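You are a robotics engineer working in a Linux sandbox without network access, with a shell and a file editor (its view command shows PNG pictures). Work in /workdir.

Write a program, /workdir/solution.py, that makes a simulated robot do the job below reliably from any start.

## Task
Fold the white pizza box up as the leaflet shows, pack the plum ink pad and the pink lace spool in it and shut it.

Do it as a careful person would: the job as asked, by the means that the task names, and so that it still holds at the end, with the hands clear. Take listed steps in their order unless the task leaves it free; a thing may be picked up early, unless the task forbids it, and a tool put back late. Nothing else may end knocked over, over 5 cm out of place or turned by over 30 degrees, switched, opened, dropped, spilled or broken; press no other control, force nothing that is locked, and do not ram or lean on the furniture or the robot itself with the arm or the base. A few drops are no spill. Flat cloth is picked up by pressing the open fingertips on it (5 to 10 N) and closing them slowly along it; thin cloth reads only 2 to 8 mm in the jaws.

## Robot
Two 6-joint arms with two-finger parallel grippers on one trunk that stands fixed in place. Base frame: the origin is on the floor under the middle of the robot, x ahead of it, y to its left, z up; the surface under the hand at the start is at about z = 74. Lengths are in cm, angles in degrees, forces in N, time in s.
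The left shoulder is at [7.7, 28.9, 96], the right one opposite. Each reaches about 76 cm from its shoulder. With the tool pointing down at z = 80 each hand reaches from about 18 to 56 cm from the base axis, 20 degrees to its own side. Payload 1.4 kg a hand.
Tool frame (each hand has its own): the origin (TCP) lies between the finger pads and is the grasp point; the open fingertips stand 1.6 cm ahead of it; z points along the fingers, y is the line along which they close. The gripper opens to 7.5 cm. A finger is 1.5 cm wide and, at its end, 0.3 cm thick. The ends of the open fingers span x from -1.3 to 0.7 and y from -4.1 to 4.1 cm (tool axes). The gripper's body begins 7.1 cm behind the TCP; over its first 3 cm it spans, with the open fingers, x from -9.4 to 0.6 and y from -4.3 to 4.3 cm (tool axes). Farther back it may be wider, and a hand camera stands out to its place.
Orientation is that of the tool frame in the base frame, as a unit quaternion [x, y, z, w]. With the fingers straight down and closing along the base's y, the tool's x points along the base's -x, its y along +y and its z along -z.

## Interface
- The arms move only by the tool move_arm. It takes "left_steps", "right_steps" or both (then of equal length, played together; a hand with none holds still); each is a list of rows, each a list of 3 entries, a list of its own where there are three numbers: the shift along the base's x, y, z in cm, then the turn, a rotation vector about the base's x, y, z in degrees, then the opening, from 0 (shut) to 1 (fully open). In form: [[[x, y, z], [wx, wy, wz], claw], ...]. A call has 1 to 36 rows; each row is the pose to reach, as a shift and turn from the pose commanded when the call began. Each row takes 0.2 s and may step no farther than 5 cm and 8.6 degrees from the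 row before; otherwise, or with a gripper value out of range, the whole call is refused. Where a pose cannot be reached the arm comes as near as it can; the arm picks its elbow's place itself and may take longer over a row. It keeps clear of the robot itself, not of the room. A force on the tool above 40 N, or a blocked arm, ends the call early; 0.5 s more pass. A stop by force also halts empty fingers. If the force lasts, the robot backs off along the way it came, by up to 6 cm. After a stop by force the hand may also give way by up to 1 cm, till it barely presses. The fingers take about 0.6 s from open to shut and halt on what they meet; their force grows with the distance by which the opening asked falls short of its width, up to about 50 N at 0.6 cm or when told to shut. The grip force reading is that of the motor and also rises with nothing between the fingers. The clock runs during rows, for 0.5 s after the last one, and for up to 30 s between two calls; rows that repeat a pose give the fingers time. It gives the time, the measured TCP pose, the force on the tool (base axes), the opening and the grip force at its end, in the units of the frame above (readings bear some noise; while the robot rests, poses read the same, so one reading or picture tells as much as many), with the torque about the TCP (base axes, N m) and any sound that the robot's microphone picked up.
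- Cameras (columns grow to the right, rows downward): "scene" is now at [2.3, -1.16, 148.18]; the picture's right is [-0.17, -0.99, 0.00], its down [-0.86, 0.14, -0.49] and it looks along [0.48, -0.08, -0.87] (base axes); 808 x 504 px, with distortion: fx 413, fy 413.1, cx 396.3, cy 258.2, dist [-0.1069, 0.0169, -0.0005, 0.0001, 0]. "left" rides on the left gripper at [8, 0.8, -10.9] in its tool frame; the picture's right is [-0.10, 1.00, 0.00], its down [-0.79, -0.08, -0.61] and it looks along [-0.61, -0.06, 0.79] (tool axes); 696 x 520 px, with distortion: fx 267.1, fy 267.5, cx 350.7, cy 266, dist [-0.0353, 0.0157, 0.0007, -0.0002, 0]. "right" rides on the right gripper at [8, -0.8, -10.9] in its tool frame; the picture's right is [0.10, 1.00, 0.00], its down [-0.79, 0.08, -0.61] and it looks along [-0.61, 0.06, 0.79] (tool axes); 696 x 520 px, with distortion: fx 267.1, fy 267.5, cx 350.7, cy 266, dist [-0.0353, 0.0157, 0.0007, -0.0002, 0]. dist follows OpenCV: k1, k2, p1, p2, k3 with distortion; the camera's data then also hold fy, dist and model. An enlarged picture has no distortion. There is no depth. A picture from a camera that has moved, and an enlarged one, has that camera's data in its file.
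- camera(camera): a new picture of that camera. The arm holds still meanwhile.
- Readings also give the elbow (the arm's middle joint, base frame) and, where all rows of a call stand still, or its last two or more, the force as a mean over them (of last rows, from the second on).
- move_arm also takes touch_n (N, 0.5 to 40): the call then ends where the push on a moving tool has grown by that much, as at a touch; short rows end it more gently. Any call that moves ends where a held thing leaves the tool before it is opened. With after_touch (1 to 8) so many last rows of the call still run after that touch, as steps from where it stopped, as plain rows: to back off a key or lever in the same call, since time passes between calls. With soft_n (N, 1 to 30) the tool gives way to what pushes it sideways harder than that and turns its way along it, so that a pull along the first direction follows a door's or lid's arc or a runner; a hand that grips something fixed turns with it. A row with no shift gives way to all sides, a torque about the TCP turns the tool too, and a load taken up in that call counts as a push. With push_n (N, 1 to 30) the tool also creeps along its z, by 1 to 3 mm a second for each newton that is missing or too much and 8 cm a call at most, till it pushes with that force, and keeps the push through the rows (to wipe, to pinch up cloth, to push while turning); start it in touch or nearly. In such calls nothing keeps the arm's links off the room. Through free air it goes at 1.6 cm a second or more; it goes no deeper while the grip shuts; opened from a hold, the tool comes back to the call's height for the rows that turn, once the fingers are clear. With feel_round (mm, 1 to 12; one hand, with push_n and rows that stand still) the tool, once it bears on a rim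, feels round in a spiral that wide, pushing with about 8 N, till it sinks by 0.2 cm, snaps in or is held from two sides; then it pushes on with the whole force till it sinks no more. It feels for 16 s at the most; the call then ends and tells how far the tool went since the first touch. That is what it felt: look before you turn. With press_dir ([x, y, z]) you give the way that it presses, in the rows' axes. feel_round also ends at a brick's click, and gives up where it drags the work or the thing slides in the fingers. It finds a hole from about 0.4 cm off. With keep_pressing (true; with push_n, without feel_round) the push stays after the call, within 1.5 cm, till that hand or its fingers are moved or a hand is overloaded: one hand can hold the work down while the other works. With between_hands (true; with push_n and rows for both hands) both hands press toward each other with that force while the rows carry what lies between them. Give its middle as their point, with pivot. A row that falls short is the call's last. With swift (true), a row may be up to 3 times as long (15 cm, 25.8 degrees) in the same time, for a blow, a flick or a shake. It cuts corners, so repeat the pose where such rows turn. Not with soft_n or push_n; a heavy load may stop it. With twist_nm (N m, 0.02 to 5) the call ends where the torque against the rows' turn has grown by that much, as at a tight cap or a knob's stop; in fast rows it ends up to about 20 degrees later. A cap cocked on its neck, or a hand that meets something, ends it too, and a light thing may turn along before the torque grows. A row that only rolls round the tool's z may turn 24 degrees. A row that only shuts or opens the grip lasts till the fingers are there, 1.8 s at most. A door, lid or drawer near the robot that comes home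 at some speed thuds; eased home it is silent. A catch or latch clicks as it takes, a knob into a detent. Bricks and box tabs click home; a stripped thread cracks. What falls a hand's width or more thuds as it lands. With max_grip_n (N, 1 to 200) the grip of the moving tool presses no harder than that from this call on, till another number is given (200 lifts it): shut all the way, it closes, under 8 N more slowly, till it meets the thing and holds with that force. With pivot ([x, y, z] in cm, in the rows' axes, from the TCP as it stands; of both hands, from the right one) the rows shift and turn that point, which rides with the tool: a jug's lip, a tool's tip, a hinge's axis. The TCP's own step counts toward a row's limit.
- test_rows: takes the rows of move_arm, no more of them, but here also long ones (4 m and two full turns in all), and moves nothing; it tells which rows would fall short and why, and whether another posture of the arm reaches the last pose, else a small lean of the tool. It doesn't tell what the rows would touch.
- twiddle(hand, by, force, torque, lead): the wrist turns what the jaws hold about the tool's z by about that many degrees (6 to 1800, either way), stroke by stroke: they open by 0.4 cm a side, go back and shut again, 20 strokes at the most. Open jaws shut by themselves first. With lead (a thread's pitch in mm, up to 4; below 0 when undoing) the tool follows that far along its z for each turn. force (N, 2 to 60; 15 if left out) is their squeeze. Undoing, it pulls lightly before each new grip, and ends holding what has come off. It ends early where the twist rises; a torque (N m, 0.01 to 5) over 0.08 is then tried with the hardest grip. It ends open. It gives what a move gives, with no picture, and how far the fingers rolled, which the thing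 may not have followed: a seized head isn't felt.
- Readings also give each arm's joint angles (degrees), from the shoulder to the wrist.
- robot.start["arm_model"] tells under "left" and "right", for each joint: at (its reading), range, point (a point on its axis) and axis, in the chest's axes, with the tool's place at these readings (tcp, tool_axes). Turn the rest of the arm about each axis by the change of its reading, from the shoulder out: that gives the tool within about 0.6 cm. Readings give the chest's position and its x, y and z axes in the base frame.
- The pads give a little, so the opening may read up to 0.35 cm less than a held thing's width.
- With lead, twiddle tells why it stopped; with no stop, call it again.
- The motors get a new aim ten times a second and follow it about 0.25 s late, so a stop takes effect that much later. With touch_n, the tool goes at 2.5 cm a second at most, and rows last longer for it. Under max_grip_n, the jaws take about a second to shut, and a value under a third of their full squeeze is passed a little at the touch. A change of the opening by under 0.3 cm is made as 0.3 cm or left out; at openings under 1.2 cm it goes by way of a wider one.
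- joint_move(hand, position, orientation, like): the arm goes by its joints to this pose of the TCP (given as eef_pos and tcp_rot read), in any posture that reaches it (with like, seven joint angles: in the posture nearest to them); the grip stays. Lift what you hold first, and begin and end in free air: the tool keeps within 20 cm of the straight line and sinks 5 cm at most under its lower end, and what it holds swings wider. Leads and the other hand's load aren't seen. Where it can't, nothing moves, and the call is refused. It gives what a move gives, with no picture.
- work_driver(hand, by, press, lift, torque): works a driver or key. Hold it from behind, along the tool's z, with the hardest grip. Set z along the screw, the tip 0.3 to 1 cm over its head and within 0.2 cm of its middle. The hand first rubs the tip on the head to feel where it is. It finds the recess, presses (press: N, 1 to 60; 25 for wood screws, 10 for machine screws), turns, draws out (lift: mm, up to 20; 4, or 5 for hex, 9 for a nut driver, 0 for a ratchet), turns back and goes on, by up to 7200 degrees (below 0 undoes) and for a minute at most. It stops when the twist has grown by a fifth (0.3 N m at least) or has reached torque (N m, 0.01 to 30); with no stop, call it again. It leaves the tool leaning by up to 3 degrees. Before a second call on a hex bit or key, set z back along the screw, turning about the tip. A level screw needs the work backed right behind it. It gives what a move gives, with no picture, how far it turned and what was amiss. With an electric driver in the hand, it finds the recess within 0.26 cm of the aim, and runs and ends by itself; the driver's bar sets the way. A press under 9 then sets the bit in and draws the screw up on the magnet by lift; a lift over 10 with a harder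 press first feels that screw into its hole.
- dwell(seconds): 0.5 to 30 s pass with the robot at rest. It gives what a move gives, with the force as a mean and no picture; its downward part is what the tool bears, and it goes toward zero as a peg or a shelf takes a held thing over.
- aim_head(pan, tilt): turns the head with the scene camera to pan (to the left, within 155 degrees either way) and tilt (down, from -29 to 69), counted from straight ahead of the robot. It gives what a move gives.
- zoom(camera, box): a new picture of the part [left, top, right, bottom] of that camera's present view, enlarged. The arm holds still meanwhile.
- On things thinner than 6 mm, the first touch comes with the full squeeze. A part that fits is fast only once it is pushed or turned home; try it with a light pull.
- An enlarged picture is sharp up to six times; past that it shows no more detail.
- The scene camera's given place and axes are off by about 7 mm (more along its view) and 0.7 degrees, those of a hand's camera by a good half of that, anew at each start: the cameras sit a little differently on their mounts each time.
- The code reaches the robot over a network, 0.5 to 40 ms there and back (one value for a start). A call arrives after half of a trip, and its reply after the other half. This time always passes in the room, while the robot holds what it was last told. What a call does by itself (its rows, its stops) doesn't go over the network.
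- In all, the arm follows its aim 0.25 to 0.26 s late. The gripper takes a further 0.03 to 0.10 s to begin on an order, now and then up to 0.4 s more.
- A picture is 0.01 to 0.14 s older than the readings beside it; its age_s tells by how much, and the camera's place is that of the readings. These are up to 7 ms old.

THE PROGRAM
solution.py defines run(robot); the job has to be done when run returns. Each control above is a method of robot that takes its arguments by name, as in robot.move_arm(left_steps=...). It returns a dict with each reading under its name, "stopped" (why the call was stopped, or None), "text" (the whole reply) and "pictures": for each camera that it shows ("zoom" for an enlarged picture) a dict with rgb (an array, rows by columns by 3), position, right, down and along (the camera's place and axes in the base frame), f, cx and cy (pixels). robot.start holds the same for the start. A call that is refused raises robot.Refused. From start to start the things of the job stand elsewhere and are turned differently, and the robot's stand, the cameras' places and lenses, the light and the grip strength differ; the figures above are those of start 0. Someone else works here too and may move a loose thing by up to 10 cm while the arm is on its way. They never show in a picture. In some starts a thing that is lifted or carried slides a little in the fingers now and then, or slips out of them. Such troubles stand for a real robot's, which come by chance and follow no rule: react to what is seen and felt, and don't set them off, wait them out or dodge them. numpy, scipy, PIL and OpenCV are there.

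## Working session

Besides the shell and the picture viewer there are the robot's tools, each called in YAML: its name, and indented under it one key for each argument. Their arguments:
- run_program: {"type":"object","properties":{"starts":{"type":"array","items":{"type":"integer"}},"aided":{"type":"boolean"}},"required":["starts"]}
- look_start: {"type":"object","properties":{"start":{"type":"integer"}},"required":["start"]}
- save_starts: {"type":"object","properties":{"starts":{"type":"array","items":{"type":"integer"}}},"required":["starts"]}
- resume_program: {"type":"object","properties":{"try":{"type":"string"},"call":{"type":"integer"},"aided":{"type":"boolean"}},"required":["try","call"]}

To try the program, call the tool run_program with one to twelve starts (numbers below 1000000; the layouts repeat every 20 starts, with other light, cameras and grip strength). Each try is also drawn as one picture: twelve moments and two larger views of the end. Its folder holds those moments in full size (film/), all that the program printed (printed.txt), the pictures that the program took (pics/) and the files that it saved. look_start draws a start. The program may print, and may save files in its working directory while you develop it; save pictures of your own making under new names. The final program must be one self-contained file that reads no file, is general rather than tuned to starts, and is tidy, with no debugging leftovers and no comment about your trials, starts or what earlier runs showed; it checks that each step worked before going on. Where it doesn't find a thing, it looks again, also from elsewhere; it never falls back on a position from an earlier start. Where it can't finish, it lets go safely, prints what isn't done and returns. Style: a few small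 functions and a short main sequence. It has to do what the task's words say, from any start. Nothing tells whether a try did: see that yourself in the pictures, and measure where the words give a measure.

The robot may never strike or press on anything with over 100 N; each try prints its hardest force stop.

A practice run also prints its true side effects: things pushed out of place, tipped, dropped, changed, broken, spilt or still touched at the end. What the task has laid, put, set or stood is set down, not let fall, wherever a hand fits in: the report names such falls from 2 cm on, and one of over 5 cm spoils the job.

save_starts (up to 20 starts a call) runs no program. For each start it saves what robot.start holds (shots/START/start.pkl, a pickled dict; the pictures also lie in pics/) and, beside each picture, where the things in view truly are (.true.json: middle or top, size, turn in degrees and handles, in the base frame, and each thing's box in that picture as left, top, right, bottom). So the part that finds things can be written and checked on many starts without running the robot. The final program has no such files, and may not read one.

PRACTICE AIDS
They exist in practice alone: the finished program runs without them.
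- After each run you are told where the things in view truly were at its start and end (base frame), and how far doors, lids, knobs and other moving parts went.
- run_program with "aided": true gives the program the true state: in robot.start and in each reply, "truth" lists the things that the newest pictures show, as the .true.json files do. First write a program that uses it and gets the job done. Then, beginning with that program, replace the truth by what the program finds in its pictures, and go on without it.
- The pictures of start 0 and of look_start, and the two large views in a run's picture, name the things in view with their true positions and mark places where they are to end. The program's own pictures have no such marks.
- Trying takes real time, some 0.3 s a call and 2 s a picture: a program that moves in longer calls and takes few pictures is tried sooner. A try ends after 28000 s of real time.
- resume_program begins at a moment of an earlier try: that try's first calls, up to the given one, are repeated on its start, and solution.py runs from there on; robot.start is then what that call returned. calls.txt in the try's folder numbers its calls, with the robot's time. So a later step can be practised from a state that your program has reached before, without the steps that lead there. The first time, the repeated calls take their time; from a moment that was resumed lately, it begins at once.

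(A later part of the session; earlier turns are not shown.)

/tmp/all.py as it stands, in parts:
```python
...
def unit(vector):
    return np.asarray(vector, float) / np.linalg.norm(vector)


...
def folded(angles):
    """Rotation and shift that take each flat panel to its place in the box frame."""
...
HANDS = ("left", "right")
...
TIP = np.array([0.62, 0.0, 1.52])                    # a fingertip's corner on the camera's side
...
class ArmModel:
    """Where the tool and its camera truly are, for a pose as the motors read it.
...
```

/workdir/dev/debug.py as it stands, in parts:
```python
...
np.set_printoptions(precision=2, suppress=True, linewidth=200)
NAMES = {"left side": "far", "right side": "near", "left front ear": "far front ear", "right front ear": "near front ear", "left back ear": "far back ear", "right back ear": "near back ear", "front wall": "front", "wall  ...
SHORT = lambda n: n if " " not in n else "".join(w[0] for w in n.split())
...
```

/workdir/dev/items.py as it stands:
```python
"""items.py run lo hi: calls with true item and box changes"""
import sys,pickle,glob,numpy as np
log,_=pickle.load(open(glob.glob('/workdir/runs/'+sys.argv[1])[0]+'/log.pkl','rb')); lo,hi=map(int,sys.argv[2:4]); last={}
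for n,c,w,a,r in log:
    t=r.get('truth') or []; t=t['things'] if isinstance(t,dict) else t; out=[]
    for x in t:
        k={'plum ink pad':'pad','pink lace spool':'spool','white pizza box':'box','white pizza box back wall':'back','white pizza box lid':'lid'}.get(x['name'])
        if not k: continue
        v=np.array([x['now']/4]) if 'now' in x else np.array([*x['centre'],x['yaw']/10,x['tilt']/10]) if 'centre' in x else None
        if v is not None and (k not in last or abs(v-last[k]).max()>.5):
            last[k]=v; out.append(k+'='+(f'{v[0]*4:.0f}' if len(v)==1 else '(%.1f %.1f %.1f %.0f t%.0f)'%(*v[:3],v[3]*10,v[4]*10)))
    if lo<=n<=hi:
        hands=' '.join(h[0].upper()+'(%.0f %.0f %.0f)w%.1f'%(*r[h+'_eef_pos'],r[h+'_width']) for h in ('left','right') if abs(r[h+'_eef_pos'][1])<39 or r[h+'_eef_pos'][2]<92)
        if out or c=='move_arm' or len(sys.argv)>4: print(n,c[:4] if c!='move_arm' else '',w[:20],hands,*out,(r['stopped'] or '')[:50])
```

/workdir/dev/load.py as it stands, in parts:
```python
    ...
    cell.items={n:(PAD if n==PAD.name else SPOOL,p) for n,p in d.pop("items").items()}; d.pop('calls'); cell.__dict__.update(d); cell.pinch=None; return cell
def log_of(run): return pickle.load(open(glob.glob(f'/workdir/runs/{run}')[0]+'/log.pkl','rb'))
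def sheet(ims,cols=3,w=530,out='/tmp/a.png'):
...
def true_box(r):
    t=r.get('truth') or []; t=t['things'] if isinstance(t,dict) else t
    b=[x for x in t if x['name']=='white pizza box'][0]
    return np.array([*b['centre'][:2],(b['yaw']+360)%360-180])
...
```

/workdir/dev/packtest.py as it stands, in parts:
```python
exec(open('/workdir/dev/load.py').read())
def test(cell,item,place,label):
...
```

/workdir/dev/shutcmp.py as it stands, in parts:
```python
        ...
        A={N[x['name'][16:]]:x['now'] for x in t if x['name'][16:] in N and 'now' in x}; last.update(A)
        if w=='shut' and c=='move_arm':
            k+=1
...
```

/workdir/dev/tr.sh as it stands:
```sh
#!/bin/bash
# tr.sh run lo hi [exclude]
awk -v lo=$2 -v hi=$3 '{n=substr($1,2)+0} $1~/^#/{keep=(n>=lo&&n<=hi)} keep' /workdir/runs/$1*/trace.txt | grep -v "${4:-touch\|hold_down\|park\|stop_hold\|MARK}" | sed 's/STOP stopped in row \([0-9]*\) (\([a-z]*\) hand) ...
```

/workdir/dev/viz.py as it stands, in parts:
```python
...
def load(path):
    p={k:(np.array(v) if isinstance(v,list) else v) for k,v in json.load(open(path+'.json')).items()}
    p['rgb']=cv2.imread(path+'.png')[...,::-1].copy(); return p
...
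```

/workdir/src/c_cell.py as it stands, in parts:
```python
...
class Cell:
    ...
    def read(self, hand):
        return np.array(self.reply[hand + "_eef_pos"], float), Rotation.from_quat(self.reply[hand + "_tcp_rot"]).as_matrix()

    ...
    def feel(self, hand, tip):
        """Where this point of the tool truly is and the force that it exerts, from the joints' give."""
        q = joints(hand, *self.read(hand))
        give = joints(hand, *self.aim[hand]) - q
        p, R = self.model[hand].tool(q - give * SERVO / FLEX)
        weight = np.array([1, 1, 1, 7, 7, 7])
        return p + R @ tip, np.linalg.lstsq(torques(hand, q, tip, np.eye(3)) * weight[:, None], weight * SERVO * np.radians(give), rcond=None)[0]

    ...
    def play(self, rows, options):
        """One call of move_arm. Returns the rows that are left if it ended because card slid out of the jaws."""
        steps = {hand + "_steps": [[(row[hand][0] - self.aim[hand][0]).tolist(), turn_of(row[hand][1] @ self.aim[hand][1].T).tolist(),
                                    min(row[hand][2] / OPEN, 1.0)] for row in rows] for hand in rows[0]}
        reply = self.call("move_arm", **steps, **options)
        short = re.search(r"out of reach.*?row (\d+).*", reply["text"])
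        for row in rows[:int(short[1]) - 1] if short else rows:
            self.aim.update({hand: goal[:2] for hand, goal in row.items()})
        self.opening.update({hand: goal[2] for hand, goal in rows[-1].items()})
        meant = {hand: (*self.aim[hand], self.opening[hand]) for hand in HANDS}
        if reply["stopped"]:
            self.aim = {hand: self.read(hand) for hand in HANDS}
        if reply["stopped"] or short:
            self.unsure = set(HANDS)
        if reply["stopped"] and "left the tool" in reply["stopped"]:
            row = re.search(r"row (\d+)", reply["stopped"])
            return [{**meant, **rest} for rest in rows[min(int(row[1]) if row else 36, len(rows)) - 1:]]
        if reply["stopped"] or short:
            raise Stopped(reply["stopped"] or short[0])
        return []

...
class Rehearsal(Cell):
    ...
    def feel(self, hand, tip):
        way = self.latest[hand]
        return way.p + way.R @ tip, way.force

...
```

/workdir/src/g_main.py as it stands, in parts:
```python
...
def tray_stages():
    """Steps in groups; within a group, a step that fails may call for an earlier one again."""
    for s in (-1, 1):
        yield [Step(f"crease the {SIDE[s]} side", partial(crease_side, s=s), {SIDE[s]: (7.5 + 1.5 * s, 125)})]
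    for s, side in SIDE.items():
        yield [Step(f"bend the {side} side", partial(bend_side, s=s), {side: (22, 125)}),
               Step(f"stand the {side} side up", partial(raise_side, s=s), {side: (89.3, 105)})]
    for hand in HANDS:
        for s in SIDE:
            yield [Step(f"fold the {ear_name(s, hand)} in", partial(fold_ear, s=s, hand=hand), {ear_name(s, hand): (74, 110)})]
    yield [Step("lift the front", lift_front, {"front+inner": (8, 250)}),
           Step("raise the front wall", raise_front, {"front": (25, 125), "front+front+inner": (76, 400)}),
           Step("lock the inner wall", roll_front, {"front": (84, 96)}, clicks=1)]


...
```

```bash
cd /workdir; dev/tr.sh 096_start33 484 504 | cut -c1-220; echo; dev/tr.sh 096_start57 478 518 | cut -c1-220; python3 dev/items.py 096_start57 425 518 | grep "pad=\|spool="
```

```text
#485 look [43.7 6.5 0.8] [-0.3 -0.1 -0.2] fit 1.00 back=39 lid=5/5
== pack the plum ink pad #484-486
#487 shut<upset L[0.27 12.78 10.58]|2 w1.8 [44 6.6 1 0 ]
#488 look [43.7 6.5 0.8] [-0.3 -0.1 -0.2] fit 1.00
#489 shut<upset [44 6.6 1 0 ]
#490 shut<upset L[0.09 9.36 5.44]|3 w1.0 R[0.23 -21.96 6.43]|5 w7.5 [44 6.6 1 0 ]
#491 shut<upset L[0.15 9.18 5.6 ]|2 w1.0 R[-0.07 -9.26 7.9 ]|4 w7.5 [44 6.4 1 0 ] back=90 lid=14
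#492 shut<upset R[0.1 -6.18 7.31]|2 w7.5 [44.1 6.5 1 0 ] lid=60
#493 shut<upset R[0.18 -5.66 7.27]|8 w7.5 [44.1 6.5 2 0 ] lid=66
#494 shut<upset L[0.19 9.9 10.57]|6 w0.0 R[0.23 -5.89 7.13]|4 w7.5 [44.1 6.4 2 0 ] lid=68
#495 shut<upset L[0.08 7.45 10.04]|8 w0.0 R[0.13 -5.68 7.21]|8 w7.5 [44.1 6.6 2 0 ] back=86 lid=73 flap=87
#496 shut<upset L[0.23 7.6 8.62]|16 w0.0 R[-0.04 -5.16 7.28]|26 w7.4 [44.1 6.5 2 0 ] lid=79 flap=80
#497 shut<upset L[-0.82 14.54 13.56]|4 w1.0 R[0.2 -5.01 6.29]|5 w7.5 [44.1 6.5 2 0 ] back=90 lid=85 flap=42
#498 shut<upset R[0.01 -4.7 6.24]|24 w7.5 [44.1 6.5 2 0 ] lid=88 flap=3
#500 shut<upset [44.1 6.4 2 0 ] back=52 lid=54 flap=19
#503 look [43.8 6.4 1.1] [-0.3 -0 -0.9] fit 0.94 back=20 lid=90/54 flap=30/19
== shut the lid #486-503 at [44 6 1.] back=20 lid=90/54 NOT DONE
#504 pinch_wall<carry<make_room L[-0.62 7.46 12.17]|6 w3.9 [44.1 6.4 2 0 ] nbe=89

#478 bring<pack<stow R[-2.59 -4.06 15.47]|2 w6.7 [49.2 3.1 8 0 ]
#480 look [48.1 2 8.3] [-1.1 -1.1 0.3] fit 0.99 back=37/39 lid=7/4
== pack the pink lace spool #443-481
#482 look [48.1 2 8.3] [-1.1 -1.1 0.3] fit 0.99 back=37/39 lid=7/4
== pack the plum ink pad #481-483
== UPSET [7 -1 -14.]
#484 pinch_wall<carry<make_room L[0.1 14.1 8.39]|4 w4.0 [49.2 3.1 8 0 ]
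#484 pinch_wall<carry<make_room STOP stopped in row 24 (left hand): the force on the tool passed its limit at 40 N (the readings are from after the []
Stopped: stopped in row 24 (left hand): the force on the tool passed 
#487 back_off<withdraw<upset L[-0.99 14.26 8.19]|10 w6.0 [49.2 3.1 8 0 ]
#487 back_off<withdraw<upset STOP stopped in row 8 (left hand): the force on the tool passed its limit at 40 N (the readings are from after the []
Stopped: stopped in row 8 (left hand): the force on the tool passed i
#491 look [48.2 2 8.3] [-1 -1.1 0.3] fit 0.99 back=36/39 lid=8/4
== shut the lid #483-491 at [48 2 8.] back=36/39 lid=8/4 NOT DONE
#492 pinch_wall<carry<make_room L[-0.7 7.55 11.95]|7 w4.0 [49.2 3.1 8 0 ]
#493 look [48.1 2 8.5] [-1.1 -1.1 0.5] fit 0.99
#494 pinch_wall<carry<make_room L[-0.63 7.5 4.05]|2 w0.9 [49.2 3.2 8 0 ]
#495 pinch_wall<carry<make_room L[-0.63 7.5 4.05]|1 w0.9 [49.2 3.2 8 0 ]
#496 carry<make_room<upset L[-6.91 12.52 4.05]|6 w0.9 [41.2 6.9 0 0 ]
#497 look [40.2 5.7 0.5] [-1 -1.2 0.5] fit 0.99 back=36/39 lid=8/3
#498 release_wall<shut<upset L[-0.88 7.85 11.91]|4 w3.0 [41.2 6.9 0 0 ]
#500 look [40.2 5.7 0.6] [-1 -1.2 0.6] fit 0.99
#501 shut<upset L[0.04 12.49 10.51]|2 w1.0 [41.2 6.9 0 0 ]
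#502 look [40.1 5.7 0.5] [-1.1 -1.2 0.5] fit 0.99
#503 shut<upset [41.2 6.9 0 0 ]
#504 shut<upset L[0.2 9.49 5.34]|2 w1.0 R[0.39 -22.68 6.41]|3 w7.5 [41.2 6.9 0 0 ]
#505 shut<upset L[0.21 9.21 5.53]|2 w1.0 R[0.05 -9.58 7.83]|4 w7.5 [41.2 6.7 0 0 ] back=90 lid=10
#506 shut<upset R[0.1 -6.27 7.32]|3 w7.5 [41.3 6.8 1 0 ] lid=57
#507 shut<upset R[0.18 -5.72 7.26]|5 w7.5 [41.4 6.9 1 0 ] lid=64
#508 shut<upset L[0.25 9.9 10.85]|6 w0.0 R[0.27 -5.99 7.08]|5 w7.5 [41.4 6.7 1 0 ]
#509 shut<upset L[0.25 7.43 9.96]|6 w0.0 R[0.17 -5.72 7.16]|6 w7.5 [41.4 6.7 1 0 ] lid=66 flap=99
#510 shut<upset L[0.15 7.97 6.29]|6 w0.0 R[0.14 -5.01 6.44]|11 w7.5 [41.4 6.7 1 0 ] back=88 lid=84
#511 shut<upset L[-0.77 14.55 13.58]|4 w1.0 R[0.15 -5.38 6.06]|4 w7.5 [41.4 6.6 1 0 ] lid=88 flap=90
#512 shut<upset R[0.09 -4.19 6.14]|24 w7.5 [41.4 7.4 1 0 ] back=91 lid=86 flap=94
#514 shut<upset [41.4 7.4 1 0 ] back=87 lid=89 flap=90
#518 look [40.4 6.2 1.5] [-1 -1.2 0.5] fit 1.00 back=88 lid=90/89 flap=86/90
== shut the lid #491-518 at [40 6 1.] back=88 lid=90/89 
calls 518 real 1669s
437  bring<pack<stow L(45 9 83)w7.5 pad=(45.8 10.4 75.1 -89 t0) 
451  bring<pack<stow R(27 0 82)w5.3 spool=(27.3 0.5 80.5 -59 t3) 
452  bring<pack<stow R(29 2 81)w7.5 spool=(28.7 2.2 74.9 -63 t0) 
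464  carry<make_room<stow L(47 9 79)w0.9 box=(49.2 3.1 74.2 -172 t0) pad=(51.4 6.7 75.2 -82 t0) 
475  bring<pack<stow R(47 -2 82)w5.3 spool=(47.1 -1.3 80.5 -63 t4) 
476  bring<pack<stow R(47 -1 77)w5.3 spool=(47.3 -1.0 76.1 -63 t5) 
477  bring<pack<stow R(47 -1 76)w5.3 spool=(47.2 -1.1 75.4 -63 t4) 
496  carry<make_room<upse L(40 13 79)w0.9 box=(41.2 6.9 74.2 180 t0) pad=(43.9 10.1 75.2 -90 t0) spool=(38.7 3.0 75.2 -71 t0) 
512  shut<upset L(40 22 89)w1.0 R(41 3 80)w7.5 pad=(44.0 10.7 75.1 -88 t0) lid=86 back=91 
```

```bash
cd /workdir; dev/tr.sh 096_start35 351 428 | cut -c1-200; cat dev/tr.sh
```

```text
#351 look [40 4.4 -4.3] [-0.3 -0.2 -0.3] fit 0.99 front=48/52
== lock the inner wall #344-351 at [40 4 -4.] front=48/52 NOT DONE
#353 look [40 4.4 -4.3] [-0.3 -0.2 -0.3] fit 0.99
#356 rf<upset L[-5.49 20.66 4.79]|6 w4.0 [40.3 4.7 -4 0 ]
#357 rf<upset L[-5.37 9.33 6.61]|5 w4.7 [40.3 4.7 -4 0 ] front=90 top=7 inner=18
#358 rf<upset L[-4.74 6.22 5.07]|24 w3.1 [40.3 4.7 -4 0 ] ffe=103 nfe=103 top=57 inner=68
#360 rf<upset L[-5.42 8.94 6.22]|3 w4.8 [40.3 4.7 -4 0 ] ffe=91 nfe=90 front=80 top=35 inner=39
#361 rf<upset L[-4.7 6.74 4.92]|2 w3.3 [40.2 4.7 -4 0 ] front=86 top=64 inner=68
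#361 rf<upset left-tool 19 left
#362 rf<upset L[-4.97 6.74 3.88]|5 w3.1 R[-1.37 -3.81 1.87]|2 w0.0 [39.9 4.9 -4 0 ] top=66 inner=81
#362 rf<upset left-tool 11 left
#363 rf<upset L[-4.7 6.28 3.55]|11 w3.0 R[-1.61 -4.19 1.36]|22 w0.0 [39.9 4.8 -4 0 ] front=90
#364 press<rf<upset L[-4.82 6.69 3.46]|14 w2.5 [39.9 4.8 -4 0 ] inner=88
#365 press<rf<upset L[-4.82 6.84 3.57]|8 w2.5 [39.9 4.8 -4 0 ]
#366 let_go<rf<upset R[-1.76 -4.56 2.08]|3 w0.0 [39.9 4.4 -5 0 ]
#367 let_go<rf<upset R[-1.77 -4.7 9.98]|2 w0.0 [40 4.3 -5 0 ]
#370 press<rf<upset L[-4.21 6.94 3.66]|2 w0.8 [40.6 3.8 -4 1 ] top=69 inner=111
#370 press<rf<upset left-tool 14 left
#371 press<rf<upset L[-4.6 7.27 3.9 ]|3 w0.8 [40.1 4.3 -4 1 ]
#372 press<rf<upset L[-4.89 7.2 3.54]|4 w1.3 [39.9 4.3 -5 0 ] inner=105
#372 press<rf<upset STOP stopped in row 20 (left hand): the force on the tool passed its limit at 40 N (the readings are from after the []
Stopped: stopped in row 20 (left hand): the force on the tool passed 
#375 back_off<withdraw<upset [45.8 1.1 -11 0 ] front=53 top=39 inner=65
#379 look [45.4 0.9 -11.1] [-0.4 -0.2 -0.1] fit 0.99 front=67/53
== lock the inner wall #351-379 at [45 1 -11.] front=67/53 NOT DONE
#380 pinch_wall<carry<make_room L[3.82 1.51 11.01]|6 w4.0 [45.8 1.1 -11 0 ]
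#381 look [45.4 0.9 -11.1] [-0.4 -0.2 -0.1] fit 0.99
#382 pinch_wall<carry<make_room L[4.94 1.14 3.89]|1 w0.0 [45.8 1.1 -11 0 ]
#383 pinch_wall<carry<make_room L[4.94 1.14 3.88]|1 w0.0 [45.8 1.1 -11 0 ]
#384 carry<make_room<upset L[3.04 2.72 3.93]|4 w0.0 [45.8 1.1 -11 0 ]
#385 release_wall<carry<make_ro L[8.43 -0.42 11.98]|6 w3.0 [45.8 1.1 -11 0 ]
#388 look [45.4 0.9 -10.9] [-0.4 -0.2 0.1] fit 0.99
#389 pinch_wall<carry<make_room L[3.84 1.7 11.03]|4 w4.0 [45.8 1.1 -11 0 ]
#390 look [45.4 0.9 -11.1] [-0.4 -0.2 -0.1] fit 0.99
#391 pinch_wall<carry<make_room L[5.4 1.13 3.94]|3 w0.0 [45.8 1.1 -11 0 ]
#392 pinch_wall<carry<make_room L[5.4 1.13 3.94]|3 w0.0 [45.8 1.1 -11 0 ]
#393 carry<make_room<upset L[3.21 2.72 3.86]|3 w0.0 [45.8 1.1 -11 0 ]
#394 release_wall<carry<make_ro L[8.44 -0.17 11.61]|3 w3.0 [45.8 1.1 -11 0 ]
#397 look [45.4 0.9 -11.3] [-0.4 -0.2 -0.3] fit 0.99
#398 pinch_wall<carry<make_room L[3.66 1.59 10.79]|8 w4.0 [45.8 1.1 -11 0 ]
#399 look [45.4 0.9 -11.1] [-0.4 -0.2 -0.1] fit 0.99
#400 pinch_wall<carry<make_room L[5.12 1.13 3.77]|1 w0.0 [45.8 1.1 -11 0 ]
#401 pinch_wall<carry<make_room L[5.12 1.13 3.77]|1 w0.0 [45.8 1.1 -11 0 ]
#402 carry<make_room<upset L[3.13 2.62 4 ]|3 w0.0 [45.8 1.1 -11 0 ]
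#403 release_wall<carry<make_ro L[8.43 -0.31 12 ]|2 w3.0 [45.8 1.1 -11 0 ]
#406 look [45.4 0.9 -11 ] [-0.4 -0.2 -0 ] fit 0.99
#407 pinch_wall<carry<make_room L[3.73 1.46 11.1 ]|1 w4.0 [45.8 1.1 -11 0 ]
#408 look [45.4 0.9 -11 ] [-0.4 -0.2 -0 ] fit 0.99
#409 pinch_wall<carry<make_room L[5.24 1.12 3.86]|3 w0.0 [45.8 1.1 -11 0 ]
#410 pinch_wall<carry<make_room L[5.25 1.12 3.86]|3 w0.0 [45.8 1.1 -11 0 ]
#411 carry<make_room<upset L[3.07 2.74 3.79]|4 w0.0 [45.8 1.1 -11 0 ]
#412 release_wall<carry<make_ro L[8.59 -0.44 11.98]|4 w3.0 [45.8 1.1 -11 0 ]
#415 look [45.4 0.9 -11.1] [-0.4 -0.2 -0.1] fit 0.99
#417 look [45.4 0.9 -11.3] [-0.4 -0.2 -0.3] fit 0.99
#420 rf<upset [45.9 1.3 -11 0 ]
#420 rf<upset STOP ['left hand out of reach, approached as far as the arm can: row 6 (row 6: joint 4 at its end (1 is at the shoulder); short by 2.6 c
Stopped: out of reach, approached as far as the arm can: row 6 (row 6
#421 back_off<withdraw<upset [45.9 1.3 -11 0 ]
#424 back_off<withdraw<upset [46 1.2 -11 0 ]
#427 look [45.6 1 -11.3] [-0.4 -0.2 -0.3] fit 0.99 front=68/52
== lock the inner wall #379-427 at [46 1 -11.] front=68/52 NOT DONE
#428 pinch_wall<carry<make_room L[3.62 1.53 10.92]|3 w4.0 [46 1.2 -11 0 ]
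#!/bin/bash
# tr.sh run lo hi [exclude]
awk -v lo=$2 -v hi=$3 '{n=substr($1,2)+0} $1~/^#/{keep=(n>=lo&&n<=hi)} keep' /workdir/runs/$1*/trace.txt | grep -v "${4:-touch\|hold_down\|park\|stop_hold\|MARK}" | sed 's/STOP stopped in row \([0-9]*\) (\([a-z]*\) hand): the held thing left.*/left-tool \1 \2/; s/roll_front/rf/; s/raise_front/Rf/; s/\. /  /g; s/  */ /g' | cut -c1-150
```

```bash
cd /workdir; cat > dev/lockcmp.py <<'EOF'
import sys,glob,pickle,numpy as np
exec(open('/workdir/dev/load.py').read().split('\n')[0]) if 0 else None
NAMES={"front wall":"f","wall top":"t","inner wall":"i"}
for d in sorted(sum((glob.glob(f'/workdir/runs/{p}*') for p in sys.argv[1:]),[])):
    try: log,_=pickle.load(open(d+'/log.pkl','rb'))
    except Exception as e: continue
    out=[]
    for n,control,where,aim,r in log:
        if where.startswith('press<roll') or where.startswith('roll_front'):
            t=r.get('truth') or []; T={x['name'].replace('white pizza box ',''):x for x in (t['things'] if isinstance(t,dict) else t)}
            if control!='move_arm' or 'left the tool' in (r['stopped'] or ''): continue
            out.append(('P' if where[0]=='p' else 's')+f"{np.linalg.norm(r['left_wrist_force']):.0f}w{r['left_width']:.1f}:"+'/'.join(f"{T[k]['now']:.0f}" for k in NAMES if k in T)+('*' if 'click' in r['text'] else '')+('!' if r['stopped'] else ''))
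    if out: print(d[-11:],' '.join(out[2:-1][:16]))
EOF
python3 dev/lockcmp.py 090 092 094 095 096; cat dev/shutcmp.py; python3 dev/shutcmp.py 2>&1 | tail -30
```

```text
090_start25 s29w3.2:91/64/50 s3w4.0:52/38/26 s11w4.7:90/38/26 s18w2.9:91/90/47 P13w2.5:90/97/55 P4w2.4:90/98/55 P5w1.2:89/71/102 P20w1.8:90/70/108 P4w0.9:90/70/110 P22w1.8:91/90/90* P2w1.8:89/90/89
090_start26 s30w3.3:91/70/42 s4w4.0:52/40/18 s7w4.7:90/40/18 s13w2.9:90/98/44 P12w2.5:90/97/55 P6w2.5:90/98/55 P1w0.8:90/70/110 P18w1.8:91/89/90* P2w1.8:89/89/90
090_start27 s15w3.0:91/98/37 P6w2.6:91/98/54 P6w2.6:91/98/54 P4w1.1:90/70/105 P20w1.8:90/70/107 P5w0.9:90/70/109 P25w1.8:90/70/109 P3w0.9:90/70/110 P26w1.8:91/90/90* P2w1.8:89/90/89
092_start21 s28w3.2:91/72/42 s2w4.8:77/47/26 s11w3.0:90/97/44 P6w2.5:90/97/56 P4w2.5:90/98/56 P3w1.0:90/70/108 P19w1.7:90/69/109 P1w1.0:90/70/109 P24w1.7:90/70/109 P1w0.9:90/70/110 P23w1.7:91/91/89* P4w1.8:89/91/88
092_start34 s29w3.1:91/58/61 s4w4.8:80/36/36 s11w2.9:90/69/78 P7w2.6:89/73/80 P9w2.6:89/73/80 P6w0.9:90/70/110 P20w1.8:91/89/91* P2w1.9:89/89/90
092_start36 s15w3.0:91/99/40 P8w2.5:91/97/56 P3w2.4:91/98/56 P2w1.0:90/70/108 P20w1.7:91/88/91* P5w1.8:89/89/90
092_start39 s16w2.9:90/98/42 P8w2.5:90/97/55 P2w2.5:90/98/55 P1w1.1:90/70/105 P23w1.8:90/70/107 P0w0.9:90/70/110 P25w1.8:91/90/90* P5w1.8:89/90/89
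094_start20 s29w3.2:91/62/54 s2w4.8:80/37/37 s12w2.9:91/76/69 P6w2.6:90/90/62 P3w2.6:90/90/63 P5w1.0:90/70/109 P20w1.8:91/89/90* P3w1.8:90/90/90
094_start29 s29w3.3:91/62/53 s5w4.6:81/37/41 s12w2.9:90/67/80 P10w2.6:90/69/84 P3w2.6:90/69/84 P3w0.9:90/69/111 P23w1.8:90/71/108 P5w0.9:90/71/109 P25w1.8:91/89/90* P5w1.8:89/89/90
094_start32 s27w3.2:91/60/58 s3w4.8:78/36/41 s16w2.9:90/68/79 P11w2.6:90/87/66 P5w2.6:88/86/68 P4w0.9:90/70/110 P21w1.8:91/89/90* P2w1.8:89/89/90
094_start38 s13w2.9:90/73/73 P5w2.5:90/89/65 P4w2.5:90/89/66 P6w0.8:90/70/110 P22w1.8:91/89/90* P5w1.8:89/89/90
095_start31 s10w3.0:90/94/49 P5w2.5:90/97/55 P2w2.5:90/98/56 P5w1.0:90/70/109 P25w1.7:90/69/109 P5w0.9:90/70/110 P25w1.7:91/89/90* P3w1.8:89/89/90
095_start44 s30w3.3:91/71/38 s4w4.8:80/39/28 s14w3.0:90/94/52 P4w2.5:90/97/57 P2w2.5:90/97/57 P5w0.9:90/70/109 P21w1.8:91/89/90* P1w1.8:89/89/90
096_start33 s11w3.1:91/98/37 P15w2.6:91/97/54 P2w2.5:91/98/54 P1w1.1:90/70/105 P24w1.7:90/70/109 P4w0.9:90/70/110 P23w1.7:91/89/90* P2w1.8:89/89/90
096_start35 s24w3.1:91/57/68 s3w4.8:80/35/39 s11w3.0:90/66/82 P14w2.5:90/67/88 P8w2.5:90/66/89 P3w0.8:90/69/111 P4w1.3:89/68/105! s1w4.0:52/39/65 s6w4.0:52/39/65
096_start48 s30w3.2:91/61/55 s2w4.5:78/36/40 s15w2.9:90/67/81 P12w2.5:90/72/84 P5w2.5:89/71/84 P4w0.9:90/69/111 P25w1.8:90/71/108 P4w0.9:90/87/94* P27w1.8:91/90/90 P3w1.9:89/90/89
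096_start57 s8w3.0:90/97/46 P11w2.6:90/97/55 P4w2.5:90/98/55 P3w1.1:90/70/105 P19w1.8:90/70/107 P2w1.0:90/70/109 P25w1.7:90/70/109 P5w0.9:90/70/110 P24w1.8:91/90/90* P2w1.8:89/90/90
import sys,pickle,glob
N={"left side":"far","right side":"near","left back ear":"fbe","right back ear":"nbe","back wall":"back","lid":"lid","lid flap":"flap","left lid wing":"fw","right lid wing":"nw"}
for run in sys.argv[1:]:
    log,_=pickle.load(open(glob.glob('/workdir/runs/'+run)[0]+'/log.pkl','rb')); last={}; k=0
    print(run)
    for n,c,w,a,r in log:
        t=r.get('truth') or []; t=t['things'] if isinstance(t,dict) else t
        A={N[x['name'][16:]]:x['now'] for x in t if x['name'][16:] in N and 'now' in x}; last.update(A)
        if w=='shut' and c=='move_arm':
            k+=1
            if k in (3,4,5): print('  ',n,*(f"{q}={last[q]:.1f}{'' if q in A else '?'}" for q in ('far','near','fw','nw','fbe','nbe','back','lid')),'F',[round(x) for x in r['right_wrist_force']])
```

```bash
cd /workdir; python3 - <<'EOF'
import pickle,numpy as np
log,_=pickle.load(open('runs/096_start35/log.pkl','rb'))
for n,c,w,a,r in log:
    if n in (364,370,371,372,373,374,375):
        print(n,w,np.round(a['left'][0],2),r['left_eef_pos'],r['left_wrist_force'],r['left_moment'],r['left_width'],r['left_grip_force'],r['left_joint angles'] if 'left_joint angles' in r else '')
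        if n==372: print(r['text'][:900])
log,_=pickle.load(open('runs/096_start48/log.pkl','rb'))
for n,c,w,a,r in log:
    if w.startswith('press'):
        print(n,w,np.round(a['left'][0],2),r['left_eef_pos'],r['left_wrist_force'],r['left_moment'],r['left_width'],r['left_grip_force'],r['left_joint angles'] if 'left_joint angles' in r else '')
EOF
sed -n '370,373p' runs/096_start35/calls.txt | cut -c1-1500; python3 dev/jumps.py 2>&1 | tail; cat dev/jumps.py
```

```text
364 press<roll_front<upset [37.73  8.69 77.05] [35.96, 11.66, 77.99] [-10.1, 8.2, 4.1] [0.01, -0.71, 0.05] 2.5 5.6 [24.6, 63.9, 0.0, 63.7, 78.0, 80.3, 18.7]
370 press<roll_front<upset [36.12 11.41 77.95] [36.6, 11.86, 78.17] [-1.0, 1.1, 0.5] [0.09, 0.05, 0.02] 0.85 44.4 [23.4, 62.7, 0.0, 64.7, 76.5, 79.6, 20.6]
371 press<roll_front<upset [36.6  11.86 78.17] [36.23, 12.22, 78.42] [-3.1, 0.6, -0.6] [0.05, 0.02, 0.02] 0.85 44.6 [23.4, 62.5, 0.0, 65.0, 77.5, 80.4, 20.6]
372 press<roll_front<upset [36.13 12.36 78.53] [35.94, 12.16, 78.07] [-1.8, -0.4, 3.7] [0.04, -0.45, -0.05] 1.32 2.6 [23.3, 63.2, 0.0, 65.1, 77.4, 79.3, 19.9]
t: 927.8
left_eef_pos: [35.94, 12.16, 78.07]
left_tcp_rot: [0.008, 0.971, -0.003, -0.24]
left_wrist_force: [-1.8, -0.4, 3.7]
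left_moment: [0.04, -0.45, -0.05]
left_width: 1.32
left_grip_force: 2.6
left_joint angles: [23.3, 63.2, 0.0, 65.1, 77.4, 79.3, 19.9]
left_elbow: [29.51, 19.91, 107.9]
right_eef_pos: [30.9, -41.64, 97.84]
right_tcp_rot: [-0.366, 0.931, -0.016, 0.0]
right_wrist_force: [-0.8, -0.4, -0.1]
right_moment: [0.0, -0.03, -0.03]
right_width: 7.46
right_grip_force: 0.0
right_joint angles: [-16.3, 3.8, 0.0, 101.2, 73.9, 91.4, -59.2]
right_elbow: [9.6, -31.0, 122.3]
left joints allow a turn about the tool's z of: [140.0, -100.0]
chest position: [0.01, 0.01, 96.0]
chest axes: [[1.0, 0.0, 0.0001], [0.0, 1.0, 0.0], [-0.0001, 0.0, 1.0]]
head pan, tilt: [5.0, 62.9]
stops so far: 1, the hardest at 40 N
stopped in row 20 (left hand): the force on the tool passed its limit at 40 N (the 
373 park<withdraw<upset [35.94 12.16 78.07] [35.93, 12.17, 78.09] [6.2, -2.2, 2.8] [0.04, -0.31, -0.07] 1.3 1.8 [23.3, 63.1, 0.0, 65.4, 77.3, 79.3, 19.9]
374 park<withdraw<upset [35.94 12.16 78.07] [35.93, 12.17, 78.09] [5.9, -1.7, 3.9] [0.02, -0.29, -0.04] 1.3 2.1 [23.3, 63.1, 0.0, 65.4, 77.3, 79.3, 19.9]
375 back_off<withdraw<upset [35.94 12.16 78.07] [45.37, 9.62, 92.32] [-1.8, 0.2, -2.6] [-0.05, -0.06, -0.05] 3.31 0.1 [21.8, 50.9, 0.0, 45.3, 81.8, 80.0, 18.7]
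413 press<roll_front<upset [37.01  5.54 76.83] [34.8, 8.11, 77.78] [-6.0, 8.8, 5.3] [-0.05, -0.44, 0.33] 2.48 4.4 [27.1, 61.3, 0.0, 68.5, 72.2, 74.9, 28.6]
414 press<roll_front<upset [35.37  6.96 77.46] [34.73, 8.27, 77.9] [4.0, -0.6, 3.1] [0.08, -0.26, -0.12] 2.48 3.5 [27.0, 61.6, 0.0, 68.0, 73.3, 75.4, 29.5]
419 press<roll_front<upset [34.84  8.11 77.71] [34.76, 8.25, 77.9] [0.7, -0.3, -0.1] [-0.02, -0.03, -0.02] 2.1 3.2 [26.8, 61.2, 0.0, 68.8, 72.5, 75.1, 30.2]
420 press<roll_front<upset [34.76  8.25 77.9 ] [34.63, 9.05, 78.14] [3.2, -1.6, 0.1] [0.05, 0.08, 0.03] 0.93 6.5 [25.9, 59.7, 0.0, 71.1, 71.8, 75.2, 29.7]
421 press<roll_front<upset [34.68  9.05 78.26] [34.53, 8.85, 77.67] [-1.7, 5.4, 24.5] [-0.03, -2.85, 0.53] 1.8 0.1 [26.2, 61.3, 0.0, 69.6, 72.6, 75.2, 29.8]
422 press<roll_front<upset [34.89  8.34 75.85] [34.54, 9.03, 78.19] [3.5, -0.8, 0.3] [0.02, 0.08, 0.03] 0.95 8.3 [26.1, 59.5, 0.0, 71.3, 71.9, 75.6, 30.1]
423 press<roll_front<upset [34.68  9.05 78.26] [34.16, 9.09, 77.56] [0.7, 4.3, 26.3] [0.1, -2.97, 0.55] 1.8 0.1 [26.2, 61.3, 0.0, 70.3, 72.8, 75.4, 30.0]
424 press<roll_front<upset [34.91  8.3  75.5 ] [34.86, 8.56, 77.72] [-2.4, 1.6, 1.3] [0.09, 0.06, 0.02] 1.85 0.0 [26.5, 61.2, 0.0, 69.1, 72.3, 75.5, 30.2]
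370 921.7 s move_arm
371 923.0 s move_arm
372 927.8 s move_arm
373 928.5 s move_arm
"""jumps.py run...: true moves of pad / spool, call by call (first and last of each run of moves)"""
exec(open('/workdir/dev/load.py').read())
for run in sys.argv[1:]:
    log,_=log_of(run); last={}; print('---',run)
    for n,c,w,a,r in log:
        t=r.get('truth') or []; t=t['things'] if isinstance(t,dict) else t
        for x in t:
            if x['name'] in (PAD.name,SPOOL.name) and 'centre' in x:
                p=np.array([*x['centre'],x['yaw'],x['tilt']]); k=x['name']; h='left' if k==PAD.name else 'right'
                if k in last and np.linalg.norm((p-last[k])[:3])>.25:
                    R=Rotation.from_quat(r[h+'_tcp_rot']).as_matrix()
                    print(n,w[:14],k[:4],p.round(1),'in tool',(R.T@(p[:3]-r[h+'_eef_pos'])).round(1),'w',r[h+'_width'])
                if k not in last or np.linalg.norm((p-last[k])[:3])>.25: last[k]=p
```

```bash
cd /workdir; cat > dev/tuck.py <<'EOF'
exec(open('/workdir/dev/load.py').read())
N={"back wall":"back","lid":"lid","lid flap":"flap"}
for d in sorted(sum((glob.glob(f'/workdir/runs/{p}*') for p in sys.argv[1:]),[])):
    try: log,_=pickle.load(open(d+'/log.pkl','rb')); T=open(d+'/trace.txt').read().split('\n')
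    except Exception as e: continue
    last={}; out=[]; tr={int(l.split()[0][1:]):l for l in T if re.match(r'#\d+ shut',l)}
    for n,c,w,a,r in log:
        t=r.get('truth') or []; t=t['things'] if isinstance(t,dict) else t
        A={N[x['name'][16:]]:x['now'] for x in t if x['name'][16:] in N and 'now' in x}; last.update(A)
        if w.startswith('shut') and c=='move_arm' and n in tr:
            m=re.search(r'L\[([^]]*)\]\|(\d+) w0.0',tr[n]); mr=re.search(r'R\[([^]]*)\]\|(\d+)',tr[n])
            if m:
                p=np.array(m[1].split(),float); tip=p[1:]+[-1.38,-0.64]
                R,t_=folded(last)['flap']; h=(R@(0,-27.5,0)+t_)[1:]; e=(R@(0,-31.38,0)+t_)[1:]
                out.append(f"{last['back']:.0f}/{last['lid']:.0f}/{last['flap']:.0f} tip({tip[0]:.1f},{tip[1]:.1f}) r{(tip-h)@unit(e-h):.1f} e({e[0]:.1f},{e[1]:.1f}) F{m[2]}/{mr[2]}")
    if out: print(d[-11:],' | '.join(out[:3]))
EOF
python3 dev/tuck.py 084 089 090 092 093 094 095 096; python3 dev/jumps.py 095_start31 095_start44 092_start34 092_start39 092_start21 090_start25 090_start27 090_start26| grep -v "bring\|carry" | head -40
```

```text
084_start23 90/65/59 tip(8.6,9.9) r3.1 e(8.8,8.9) F3/3 | 90/65/101 tip(6.0,9.4) r1.8 e(6.4,7.4) F7/9 | 89/82/103 tip(6.6,5.7) r1.6 e(6.4,3.4) F6/11
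089_start30 90/65/60 tip(8.5,10.1) r2.8 e(8.8,8.7) F4/3 | 90/65/102 tip(6.0,9.5) r1.7 e(6.4,7.4) F8/6 | 90/80/109 tip(6.5,5.6) r1.8 e(6.1,3.6) F6/9
090_start25 90/69/60 tip(8.6,9.9) r2.2 e(9.0,7.7) F4/1 | 85/74/87 tip(6.1,9.3) r1.1 e(7.1,6.7) F8/7 | 90/80/110 tip(6.6,5.6) r1.9 e(6.0,3.7) F5/14
090_start26 90/65/60 tip(8.6,10.0) r3.1 e(8.7,8.8) F4/3 | 90/64/102 tip(6.0,9.5) r1.9 e(6.4,7.5) F6/9 | 90/79/109 tip(6.5,5.7) r1.8 e(6.1,3.7) F6/10
090_start27 90/65/59 tip(8.7,10.1) r3.2 e(8.8,9.0) F2/3 | 90/65/106 tip(6.0,9.4) r1.8 e(6.1,7.4) F6/6 | 90/78/118 tip(6.6,5.8) r2.0 e(5.6,4.2) F3/10
092_start21 90/64/59 tip(8.5,10.1) r3.1 e(8.8,9.1) F3/4 | 90/64/101 tip(6.0,9.4) r2.1 e(6.5,7.6) F6/4 | 90/78/111 tip(6.5,5.6) r2.1 e(6.0,3.9) F5/12
092_start34 90/67/60 tip(8.7,9.9) r2.7 e(8.9,8.2) F3/3 | 89/68/98 tip(6.1,9.3) r1.5 e(6.6,7.0) F5/5 | 87/86/91 tip(6.6,5.8) r1.0 e(6.9,2.9) F6/11
092_start36 91/40/59 tip(8.7,10.2) r7.6 e(5.9,15.2) F4/12 | 91/40/59 tip(5.8,9.5) r4.9 e(5.8,15.3) F2/5 | 91/41/59 tip(6.2,6.0) r6.0 e(5.8,15.2) F3/14
092_start39 90/66/60 tip(8.6,10.1) r2.7 e(8.8,8.5) F3/3 | 90/65/101 tip(6.0,9.4) r1.7 e(6.5,7.3) F6/5 | 90/82/105 tip(6.6,5.7) r1.6 e(6.3,3.4) F6/11
093_start36 90/62/59 tip(8.5,10.0) r3.6 e(8.6,9.6) F3/4 | 90/62/101 tip(5.9,9.5) r2.4 e(6.3,8.1) F4/8 | 90/77/107 tip(6.5,5.8) r2.3 e(6.3,4.2) F4/11
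094_start32 90/66/59 tip(8.6,10.1) r2.8 e(8.8,8.7) F4/3 | 90/66/99 tip(6.0,9.4) r1.7 e(6.6,7.2) F7/6 | 88/85/97 tip(6.6,5.7) r1.2 e(6.7,3.0) F6/10
095_start31 90/67/61 tip(8.6,10.1) r2.6 e(8.8,8.3) F5/3 | 89/68/96 tip(6.0,9.5) r1.4 e(6.7,7.2) F6/5 | 87/86/96 tip(6.6,5.9) r1.1 e(6.6,3.1) F6/11
095_start44 90/69/60 tip(8.6,10.1) r2.2 e(9.0,7.8) F5/4 | 86/73/87 tip(6.1,9.4) r1.1 e(7.1,6.8) F6/7 | 90/81/106 tip(6.7,5.7) r1.5 e(6.3,3.3) F7/13
096_start33 90/68/60 tip(8.5,9.9) r2.3 e(8.9,7.9) F6/4 | 86/73/87 tip(6.1,9.4) r1.0 e(7.2,6.7) F8/8 | 86/79/80 tip(6.2,8.0) r0.8 e(7.7,5.3) F16/26
096_start48 90/65/60 tip(8.6,10.2) r3.0 e(8.8,8.8) F4/4 | 90/65/102 tip(6.0,9.5) r1.6 e(6.4,7.3) F7/7 | 90/80/113 tip(6.4,5.6) r1.7 e(5.8,3.5) F5/13
096_start57 90/65/60 tip(8.5,10.2) r2.8 e(8.8,8.7) F6/5 | 90/66/99 tip(6.0,9.3) r1.6 e(6.7,7.1) F6/6 | 88/84/98 tip(6.6,5.7) r1.3 e(6.6,3.1) F6/11
--- 095_start31
460 shut pink [ 40.4   5.1  75.2 -76.    0. ] in tool [ 3.8 -3.1  5.2] w 7.49
--- 095_start44
--- 092_start34
453 shut pink [ 39.3   1.2  75.2 -86.    0. ] in tool [ 3.7 -1.1  4.7] w 7.49
455 shut plum [ 44.6   8.1  75.1 -91.    0. ] in tool [ 1.  -1.5 17.1] w 0.99
455 shut pink [ 39.3   2.   75.2 -87.    0. ] in tool [ 3.6 -0.3  4.1] w 7.49
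--- 092_start39
394 pick<pack<stow plum [ 40.9  49.8  74.8 -92.    0. ] in tool [ 5.5 -3.8  5.9] w 7.51
401 pick<pack<stow plum [ 40.6  49.8  74.9 -92.    0. ] in tool [ 0.2 -0.3  1.3] w 4.99
--- 092_start21
--- 090_start25
462 shut plum [46.1  7.2 75.1 93.   0. ] in tool [-1.   2.2  7.6] w 0.0
464 shut plum [46.1  7.9 75.1 93.   0. ] in tool [ 1.3 -0.9 17.1] w 1.01
464 shut pink [ 40.9   1.6  75.2 -98.    0. ] in tool [ 3.6 -0.4  3.7] w 7.49
--- 090_start27
298 raise_front plum [ 40.6  29.2  75.  -80.    3. ] in tool [-4.5  6.6 -5.2] w 5.92
430 shut plum [ 42.9   9.3  75.1 -93.    0. ] in tool [-1.   2.6  7.4] w 0.0
430 shut pink [ 37.4   3.8  75.2 -91.    0. ] in tool [ 3.9 -0.4  4.9] w 7.51
--- 090_start26
451 pick<pack<stow plum [  56.6   42.7   74.9 -115.     0. ] in tool [1.2 0.2 1.5] w 5.03
491 shut pink [  38.6    1.4   75.2 -124.     0. ] in tool [ 3.9 -1.4  5.5] w 7.51
495 shut plum [43.4  8.7 75.1 95.   0. ] in tool [ 2.9 -0.3 17.7] w 1.0
495 shut pink [  38.7    2.    75.2 -123.     0. ] in tool [3.6 0.5 4. ] w 7.47
```

```bash
cd /workdir; cat dev/load.py; cat > dev/tuck2.py <<'EOF'
exec(open('/workdir/dev/load.py').read())
for d in sorted(sum((glob.glob(f'/workdir/runs/{p}*') for p in sys.argv[1:]),[])):
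    try: log,_=pickle.load(open(d+'/log.pkl','rb'))
    except Exception as e: continue
    c=Cell.__new__(Cell); c.model={h:ArmModel(h) for h in HANDS}; out=[]
    for n,ctl,w,a,r in log:
        if w.startswith('shut') and ctl=='move_arm': out.append((n,a,r))
    s=[]
    for (n,a,r),(n2,a2,r2) in zip(out,out[1:]):
        c.aim=a2; c.reply=r
        s.append('%.0f/%.0f'%tuple(np.linalg.norm(c.feel(h,TIP)[1]) for h in HANDS))
    if s: print(d[-11:],*s[2:12])
EOF
python3 dev/tuck2.py 090 092 093 094 095 096; grep -h "== shut" runs/09*/trace.txt | cut -c1-90
```

```text
"""exec this to get the final program's names (offline work)"""
import sys,pickle,json,glob,time
_src=''.join(open(f).read() for f in sorted(glob.glob('/workdir/src/*.py')))
open('/tmp/all.py','w').write(_src)
exec(compile(_src,'/tmp/all.py','exec'))
np.set_printoptions(precision=2,suppress=True,linewidth=200)
class Dummy:
    start=pickle.load(open('/workdir/shots/17/start.pkl','rb'))
def states():
    """(step, angles before) through the job"""
    c=Cell(Dummy()); c.distances=np.full(GRID.shape[:2],50.0); out=[]
    for st in [*sum(tray_stages(),[]),*LID_STEPS,SHUT]:
        if 'bend the near' in st.what: continue
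        out.append((st,dict(c.angles)))
        c.clicks=2*('front' in c.angles and c.angles['front']>85); r=Rehearsal(c,partial(st.act,attempt=0)); c.angles=r.angles
        if 'crease the far' in st.what: c.angles['near']=32
        if 'lift the front' in st.what: c.angles['front']=3
    return out
import zlib
def pic(path):
    p=json.load(open(path[:-4]+'.json')); p['rgb']=cv2.imread(path)[...,::-1].copy(); return p
def cell_of(run,tag='ready'):
    d=pickle.loads(zlib.decompress(pickle.load(open(glob.glob(f'/workdir/runs/{run}')[0]+'/marks.pkl','rb'))[tag])); cell=Cell(Dummy())
    for h,(x,droop) in d.pop("x").items(): cell.model[h].x=x
    cell.eye=Camera.__new__(Camera); cell.eye.__dict__.update(d.pop("eye"),image=np.zeros((504,808,3),np.float32))
    cell.items={n:(PAD if n==PAD.name else SPOOL,p) for n,p in d.pop("items").items()}; d.pop('calls'); cell.__dict__.update(d); cell.pinch=None; return cell
def log_of(run): return pickle.load(open(glob.glob(f'/workdir/runs/{run}')[0]+'/log.pkl','rb'))
def sheet(ims,cols=3,w=530,out='/tmp/a.png'):
    ims=[cv2.imread(p) if isinstance(p,str) else np.ascontiguousarray(p[...,::-1]) for p in ims]
    ims=[cv2.resize(i,(w,int(w*i.shape[0]/i.shape[1])),interpolation=cv2.INTER_AREA) for i in ims]
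    h=max(i.shape[0] for i in ims); S=np.zeros(((len(ims)+cols-1)//cols*h,cols*w,3),np.uint8)
    for k,i in enumerate(ims): S[k//cols*h:k//cols*h+i.shape[0],k%cols*w:(k%cols+1)*w]=i
    cv2.imwrite(out,S)
import functools
@functools.lru_cache
def white_of(run):
    d=glob.glob(f'/workdir/runs/{run}')[0]; w=Camera(pic(sorted(glob.glob(d+'/pics/*zoom.png'))[0])).whiteness(); w=w[(w>.7)&(w<1.15)]
    c=np.percentile(w,90)
    for _ in range(2): c=np.median(w[w>0.93*c])
    return c
def look_data(run,n):
    """camera, evidence, cell args of the look that ended at call n"""
    log,looks=log_of(run); d=glob.glob(f'/workdir/runs/{run}')[0]
    k,p,R,args,out=[l for l in looks if l[0]==n][-1]
    i=[j for j,l in enumerate(looks) if l[0]==n][-1]
    zs=sorted(glob.glob(d+'/pics/*zoom.png'),key=lambda s:int(s.split('/')[-1].split('_')[0])); allz=[x[0] for x in log if x[1]=='zoom']
    cam=Camera(pic(zs[len(zs)-len(allz)+allz.index(n)])).at(p,R)
    r=[x[4] for x in log if x[0]==n][0]
    arms=[links(h,joints(h,np.array(r[h+'_eef_pos']),Rotation.from_quat(r[h+'_tcp_rot']).as_matrix())) for h in HANDS]
    return cam,card_evidence(cam,hidden_by_robot(cam,arms),white_of(run)),args,out,r
def overlay(cam,ev,place,angles):
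    im=np.clip(cam.image,0,255).astype(np.uint8); m=drawn(cam,box_at(*place),angles,np.zeros(ev.shape,np.uint8))&3
    e=np.dstack([(127+120*ev).astype(np.uint8)]*3); cv2.drawContours(e,cv2.findContours(m,cv2.RETR_LIST,cv2.CHAIN_APPROX_NONE)[0],-1,(255,0,0),1)
    return im,e
def true_box(r):
    t=r.get('truth') or []; t=t['things'] if isinstance(t,dict) else t
    b=[x for x in t if x['name']=='white pizza box'][0]
    return np.array([*b['centre'][:2],(b['yaw']+360)%360-180])
def backdrop_of(cam,obst):
    rows, columns = np.array([(20, 90), (20, 170), (80, 90), (80, 170)]).T
    lift = cv2.getPerspectiveTransform(np.float32([columns, rows]).T.copy(), np.float32(cam.pixels(GRID[rows, columns])))
    return cv2.warpPerspective(cv2.morphologyEx(obst,cv2.MORPH_CLOSE,np.ones((1,31))), lift, cam.image.shape[1::-1])
090_start25 2/2 3/6 4/3 1/2 10/5 5/12 4/3 3/14
090_start26 3/1 1/1 1/5 4/3 8/6 5/7 5/3 6/10
090_start27 0/3 1/1 4/5 1/2 7/5 10/8 0/1 1/11
092_start21 1/1 2/3 3/3 3/2 8/5 4/7 2/2 1/11
092_start34 2/1 5/7 6/4 3/1 7/5 7/7 1/3 0/11
092_start36 3/3 2/10 15/38 3/15 3/8 1/14 0/5 1/4 446/410 4/4
092_start39 1/2 1/5 1/4 1/2 7/6 6/8 0/3 1/13
093_start36 3/9 1/14 1/9 2/13 3/11 6/13 4/12 3/9 3/14
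094_start32 0/2 3/1 3/1 3/4 1/4 8/5 7/8 1/1 1/14
095_start31 1/1 1/4 1/1 1/5 1/2 10/6 8/8 1/4 1/14
095_start44 1/1 3/1 3/1 3/3 1/1 9/6 9/10 3/4 3/16
096_start33 2/2 2/3 3/1 3/4 1/3 10/5 16/23 3/4 2/23
096_start48 1/2 1/3 1/1 2/5 3/4 8/6 1/8 2/1 1/13
096_start57 1/6 2/5 2/1 2/4 2/4 8/5 6/7 3/2 3/19
== shut the lid #453-469 at [43. 7. 2.] back=88 back=88 lid=94/95
== shut the lid #475-500 at [41. 7. 5.] back=88 back=88 lid=103/95
== shut the lid #421-437 at [41. 7. -3.] back=88 back=88 lid=96/95
== shut the lid #446-471 at [41. 6. 2.] back=88 back=88 lid=94/95
== shut the lid #444-460 at [42. 7. 0.] back=88 back=88 lid=94/95
== shut the lid #530-625 at [41. 24. -6.] back=40 back=40 lid=31/21
== shut the lid #425-441 at [42. 6. 1.] back=88 back=88 lid=91/95
== shut the lid #530-556 at [40. 6. -2.] back=88 lid=91/95 
== shut the lid #549-559 at [40. 19. -23.] back=21/14 lid=-6 NOT DONE
== shut the lid #447-454 at [43. 8. 13.] back=33 lid=13/9 NOT DONE
== shut the lid #454-480 at [41. 6. 5.] back=88 lid=97/95 
== shut the lid #452-469 at [43. 10. 6.] back=88 lid=94/95 
== shut the lid #448-465 at [43. 7. 1.] back=87 lid=95/95 
== shut the lid #486-503 at [44. 6. 1.] back=20 lid=90/54 NOT DONE
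== shut the lid #533-559 at [41. 6. 2.] back=88 lid=95/95 
== shut the lid #483-491 at [48. 2. 8.] back=36/39 lid=8/4 NOT DONE
== shut the lid #491-518 at [40. 6. 1.] back=88 lid=90/89 
```

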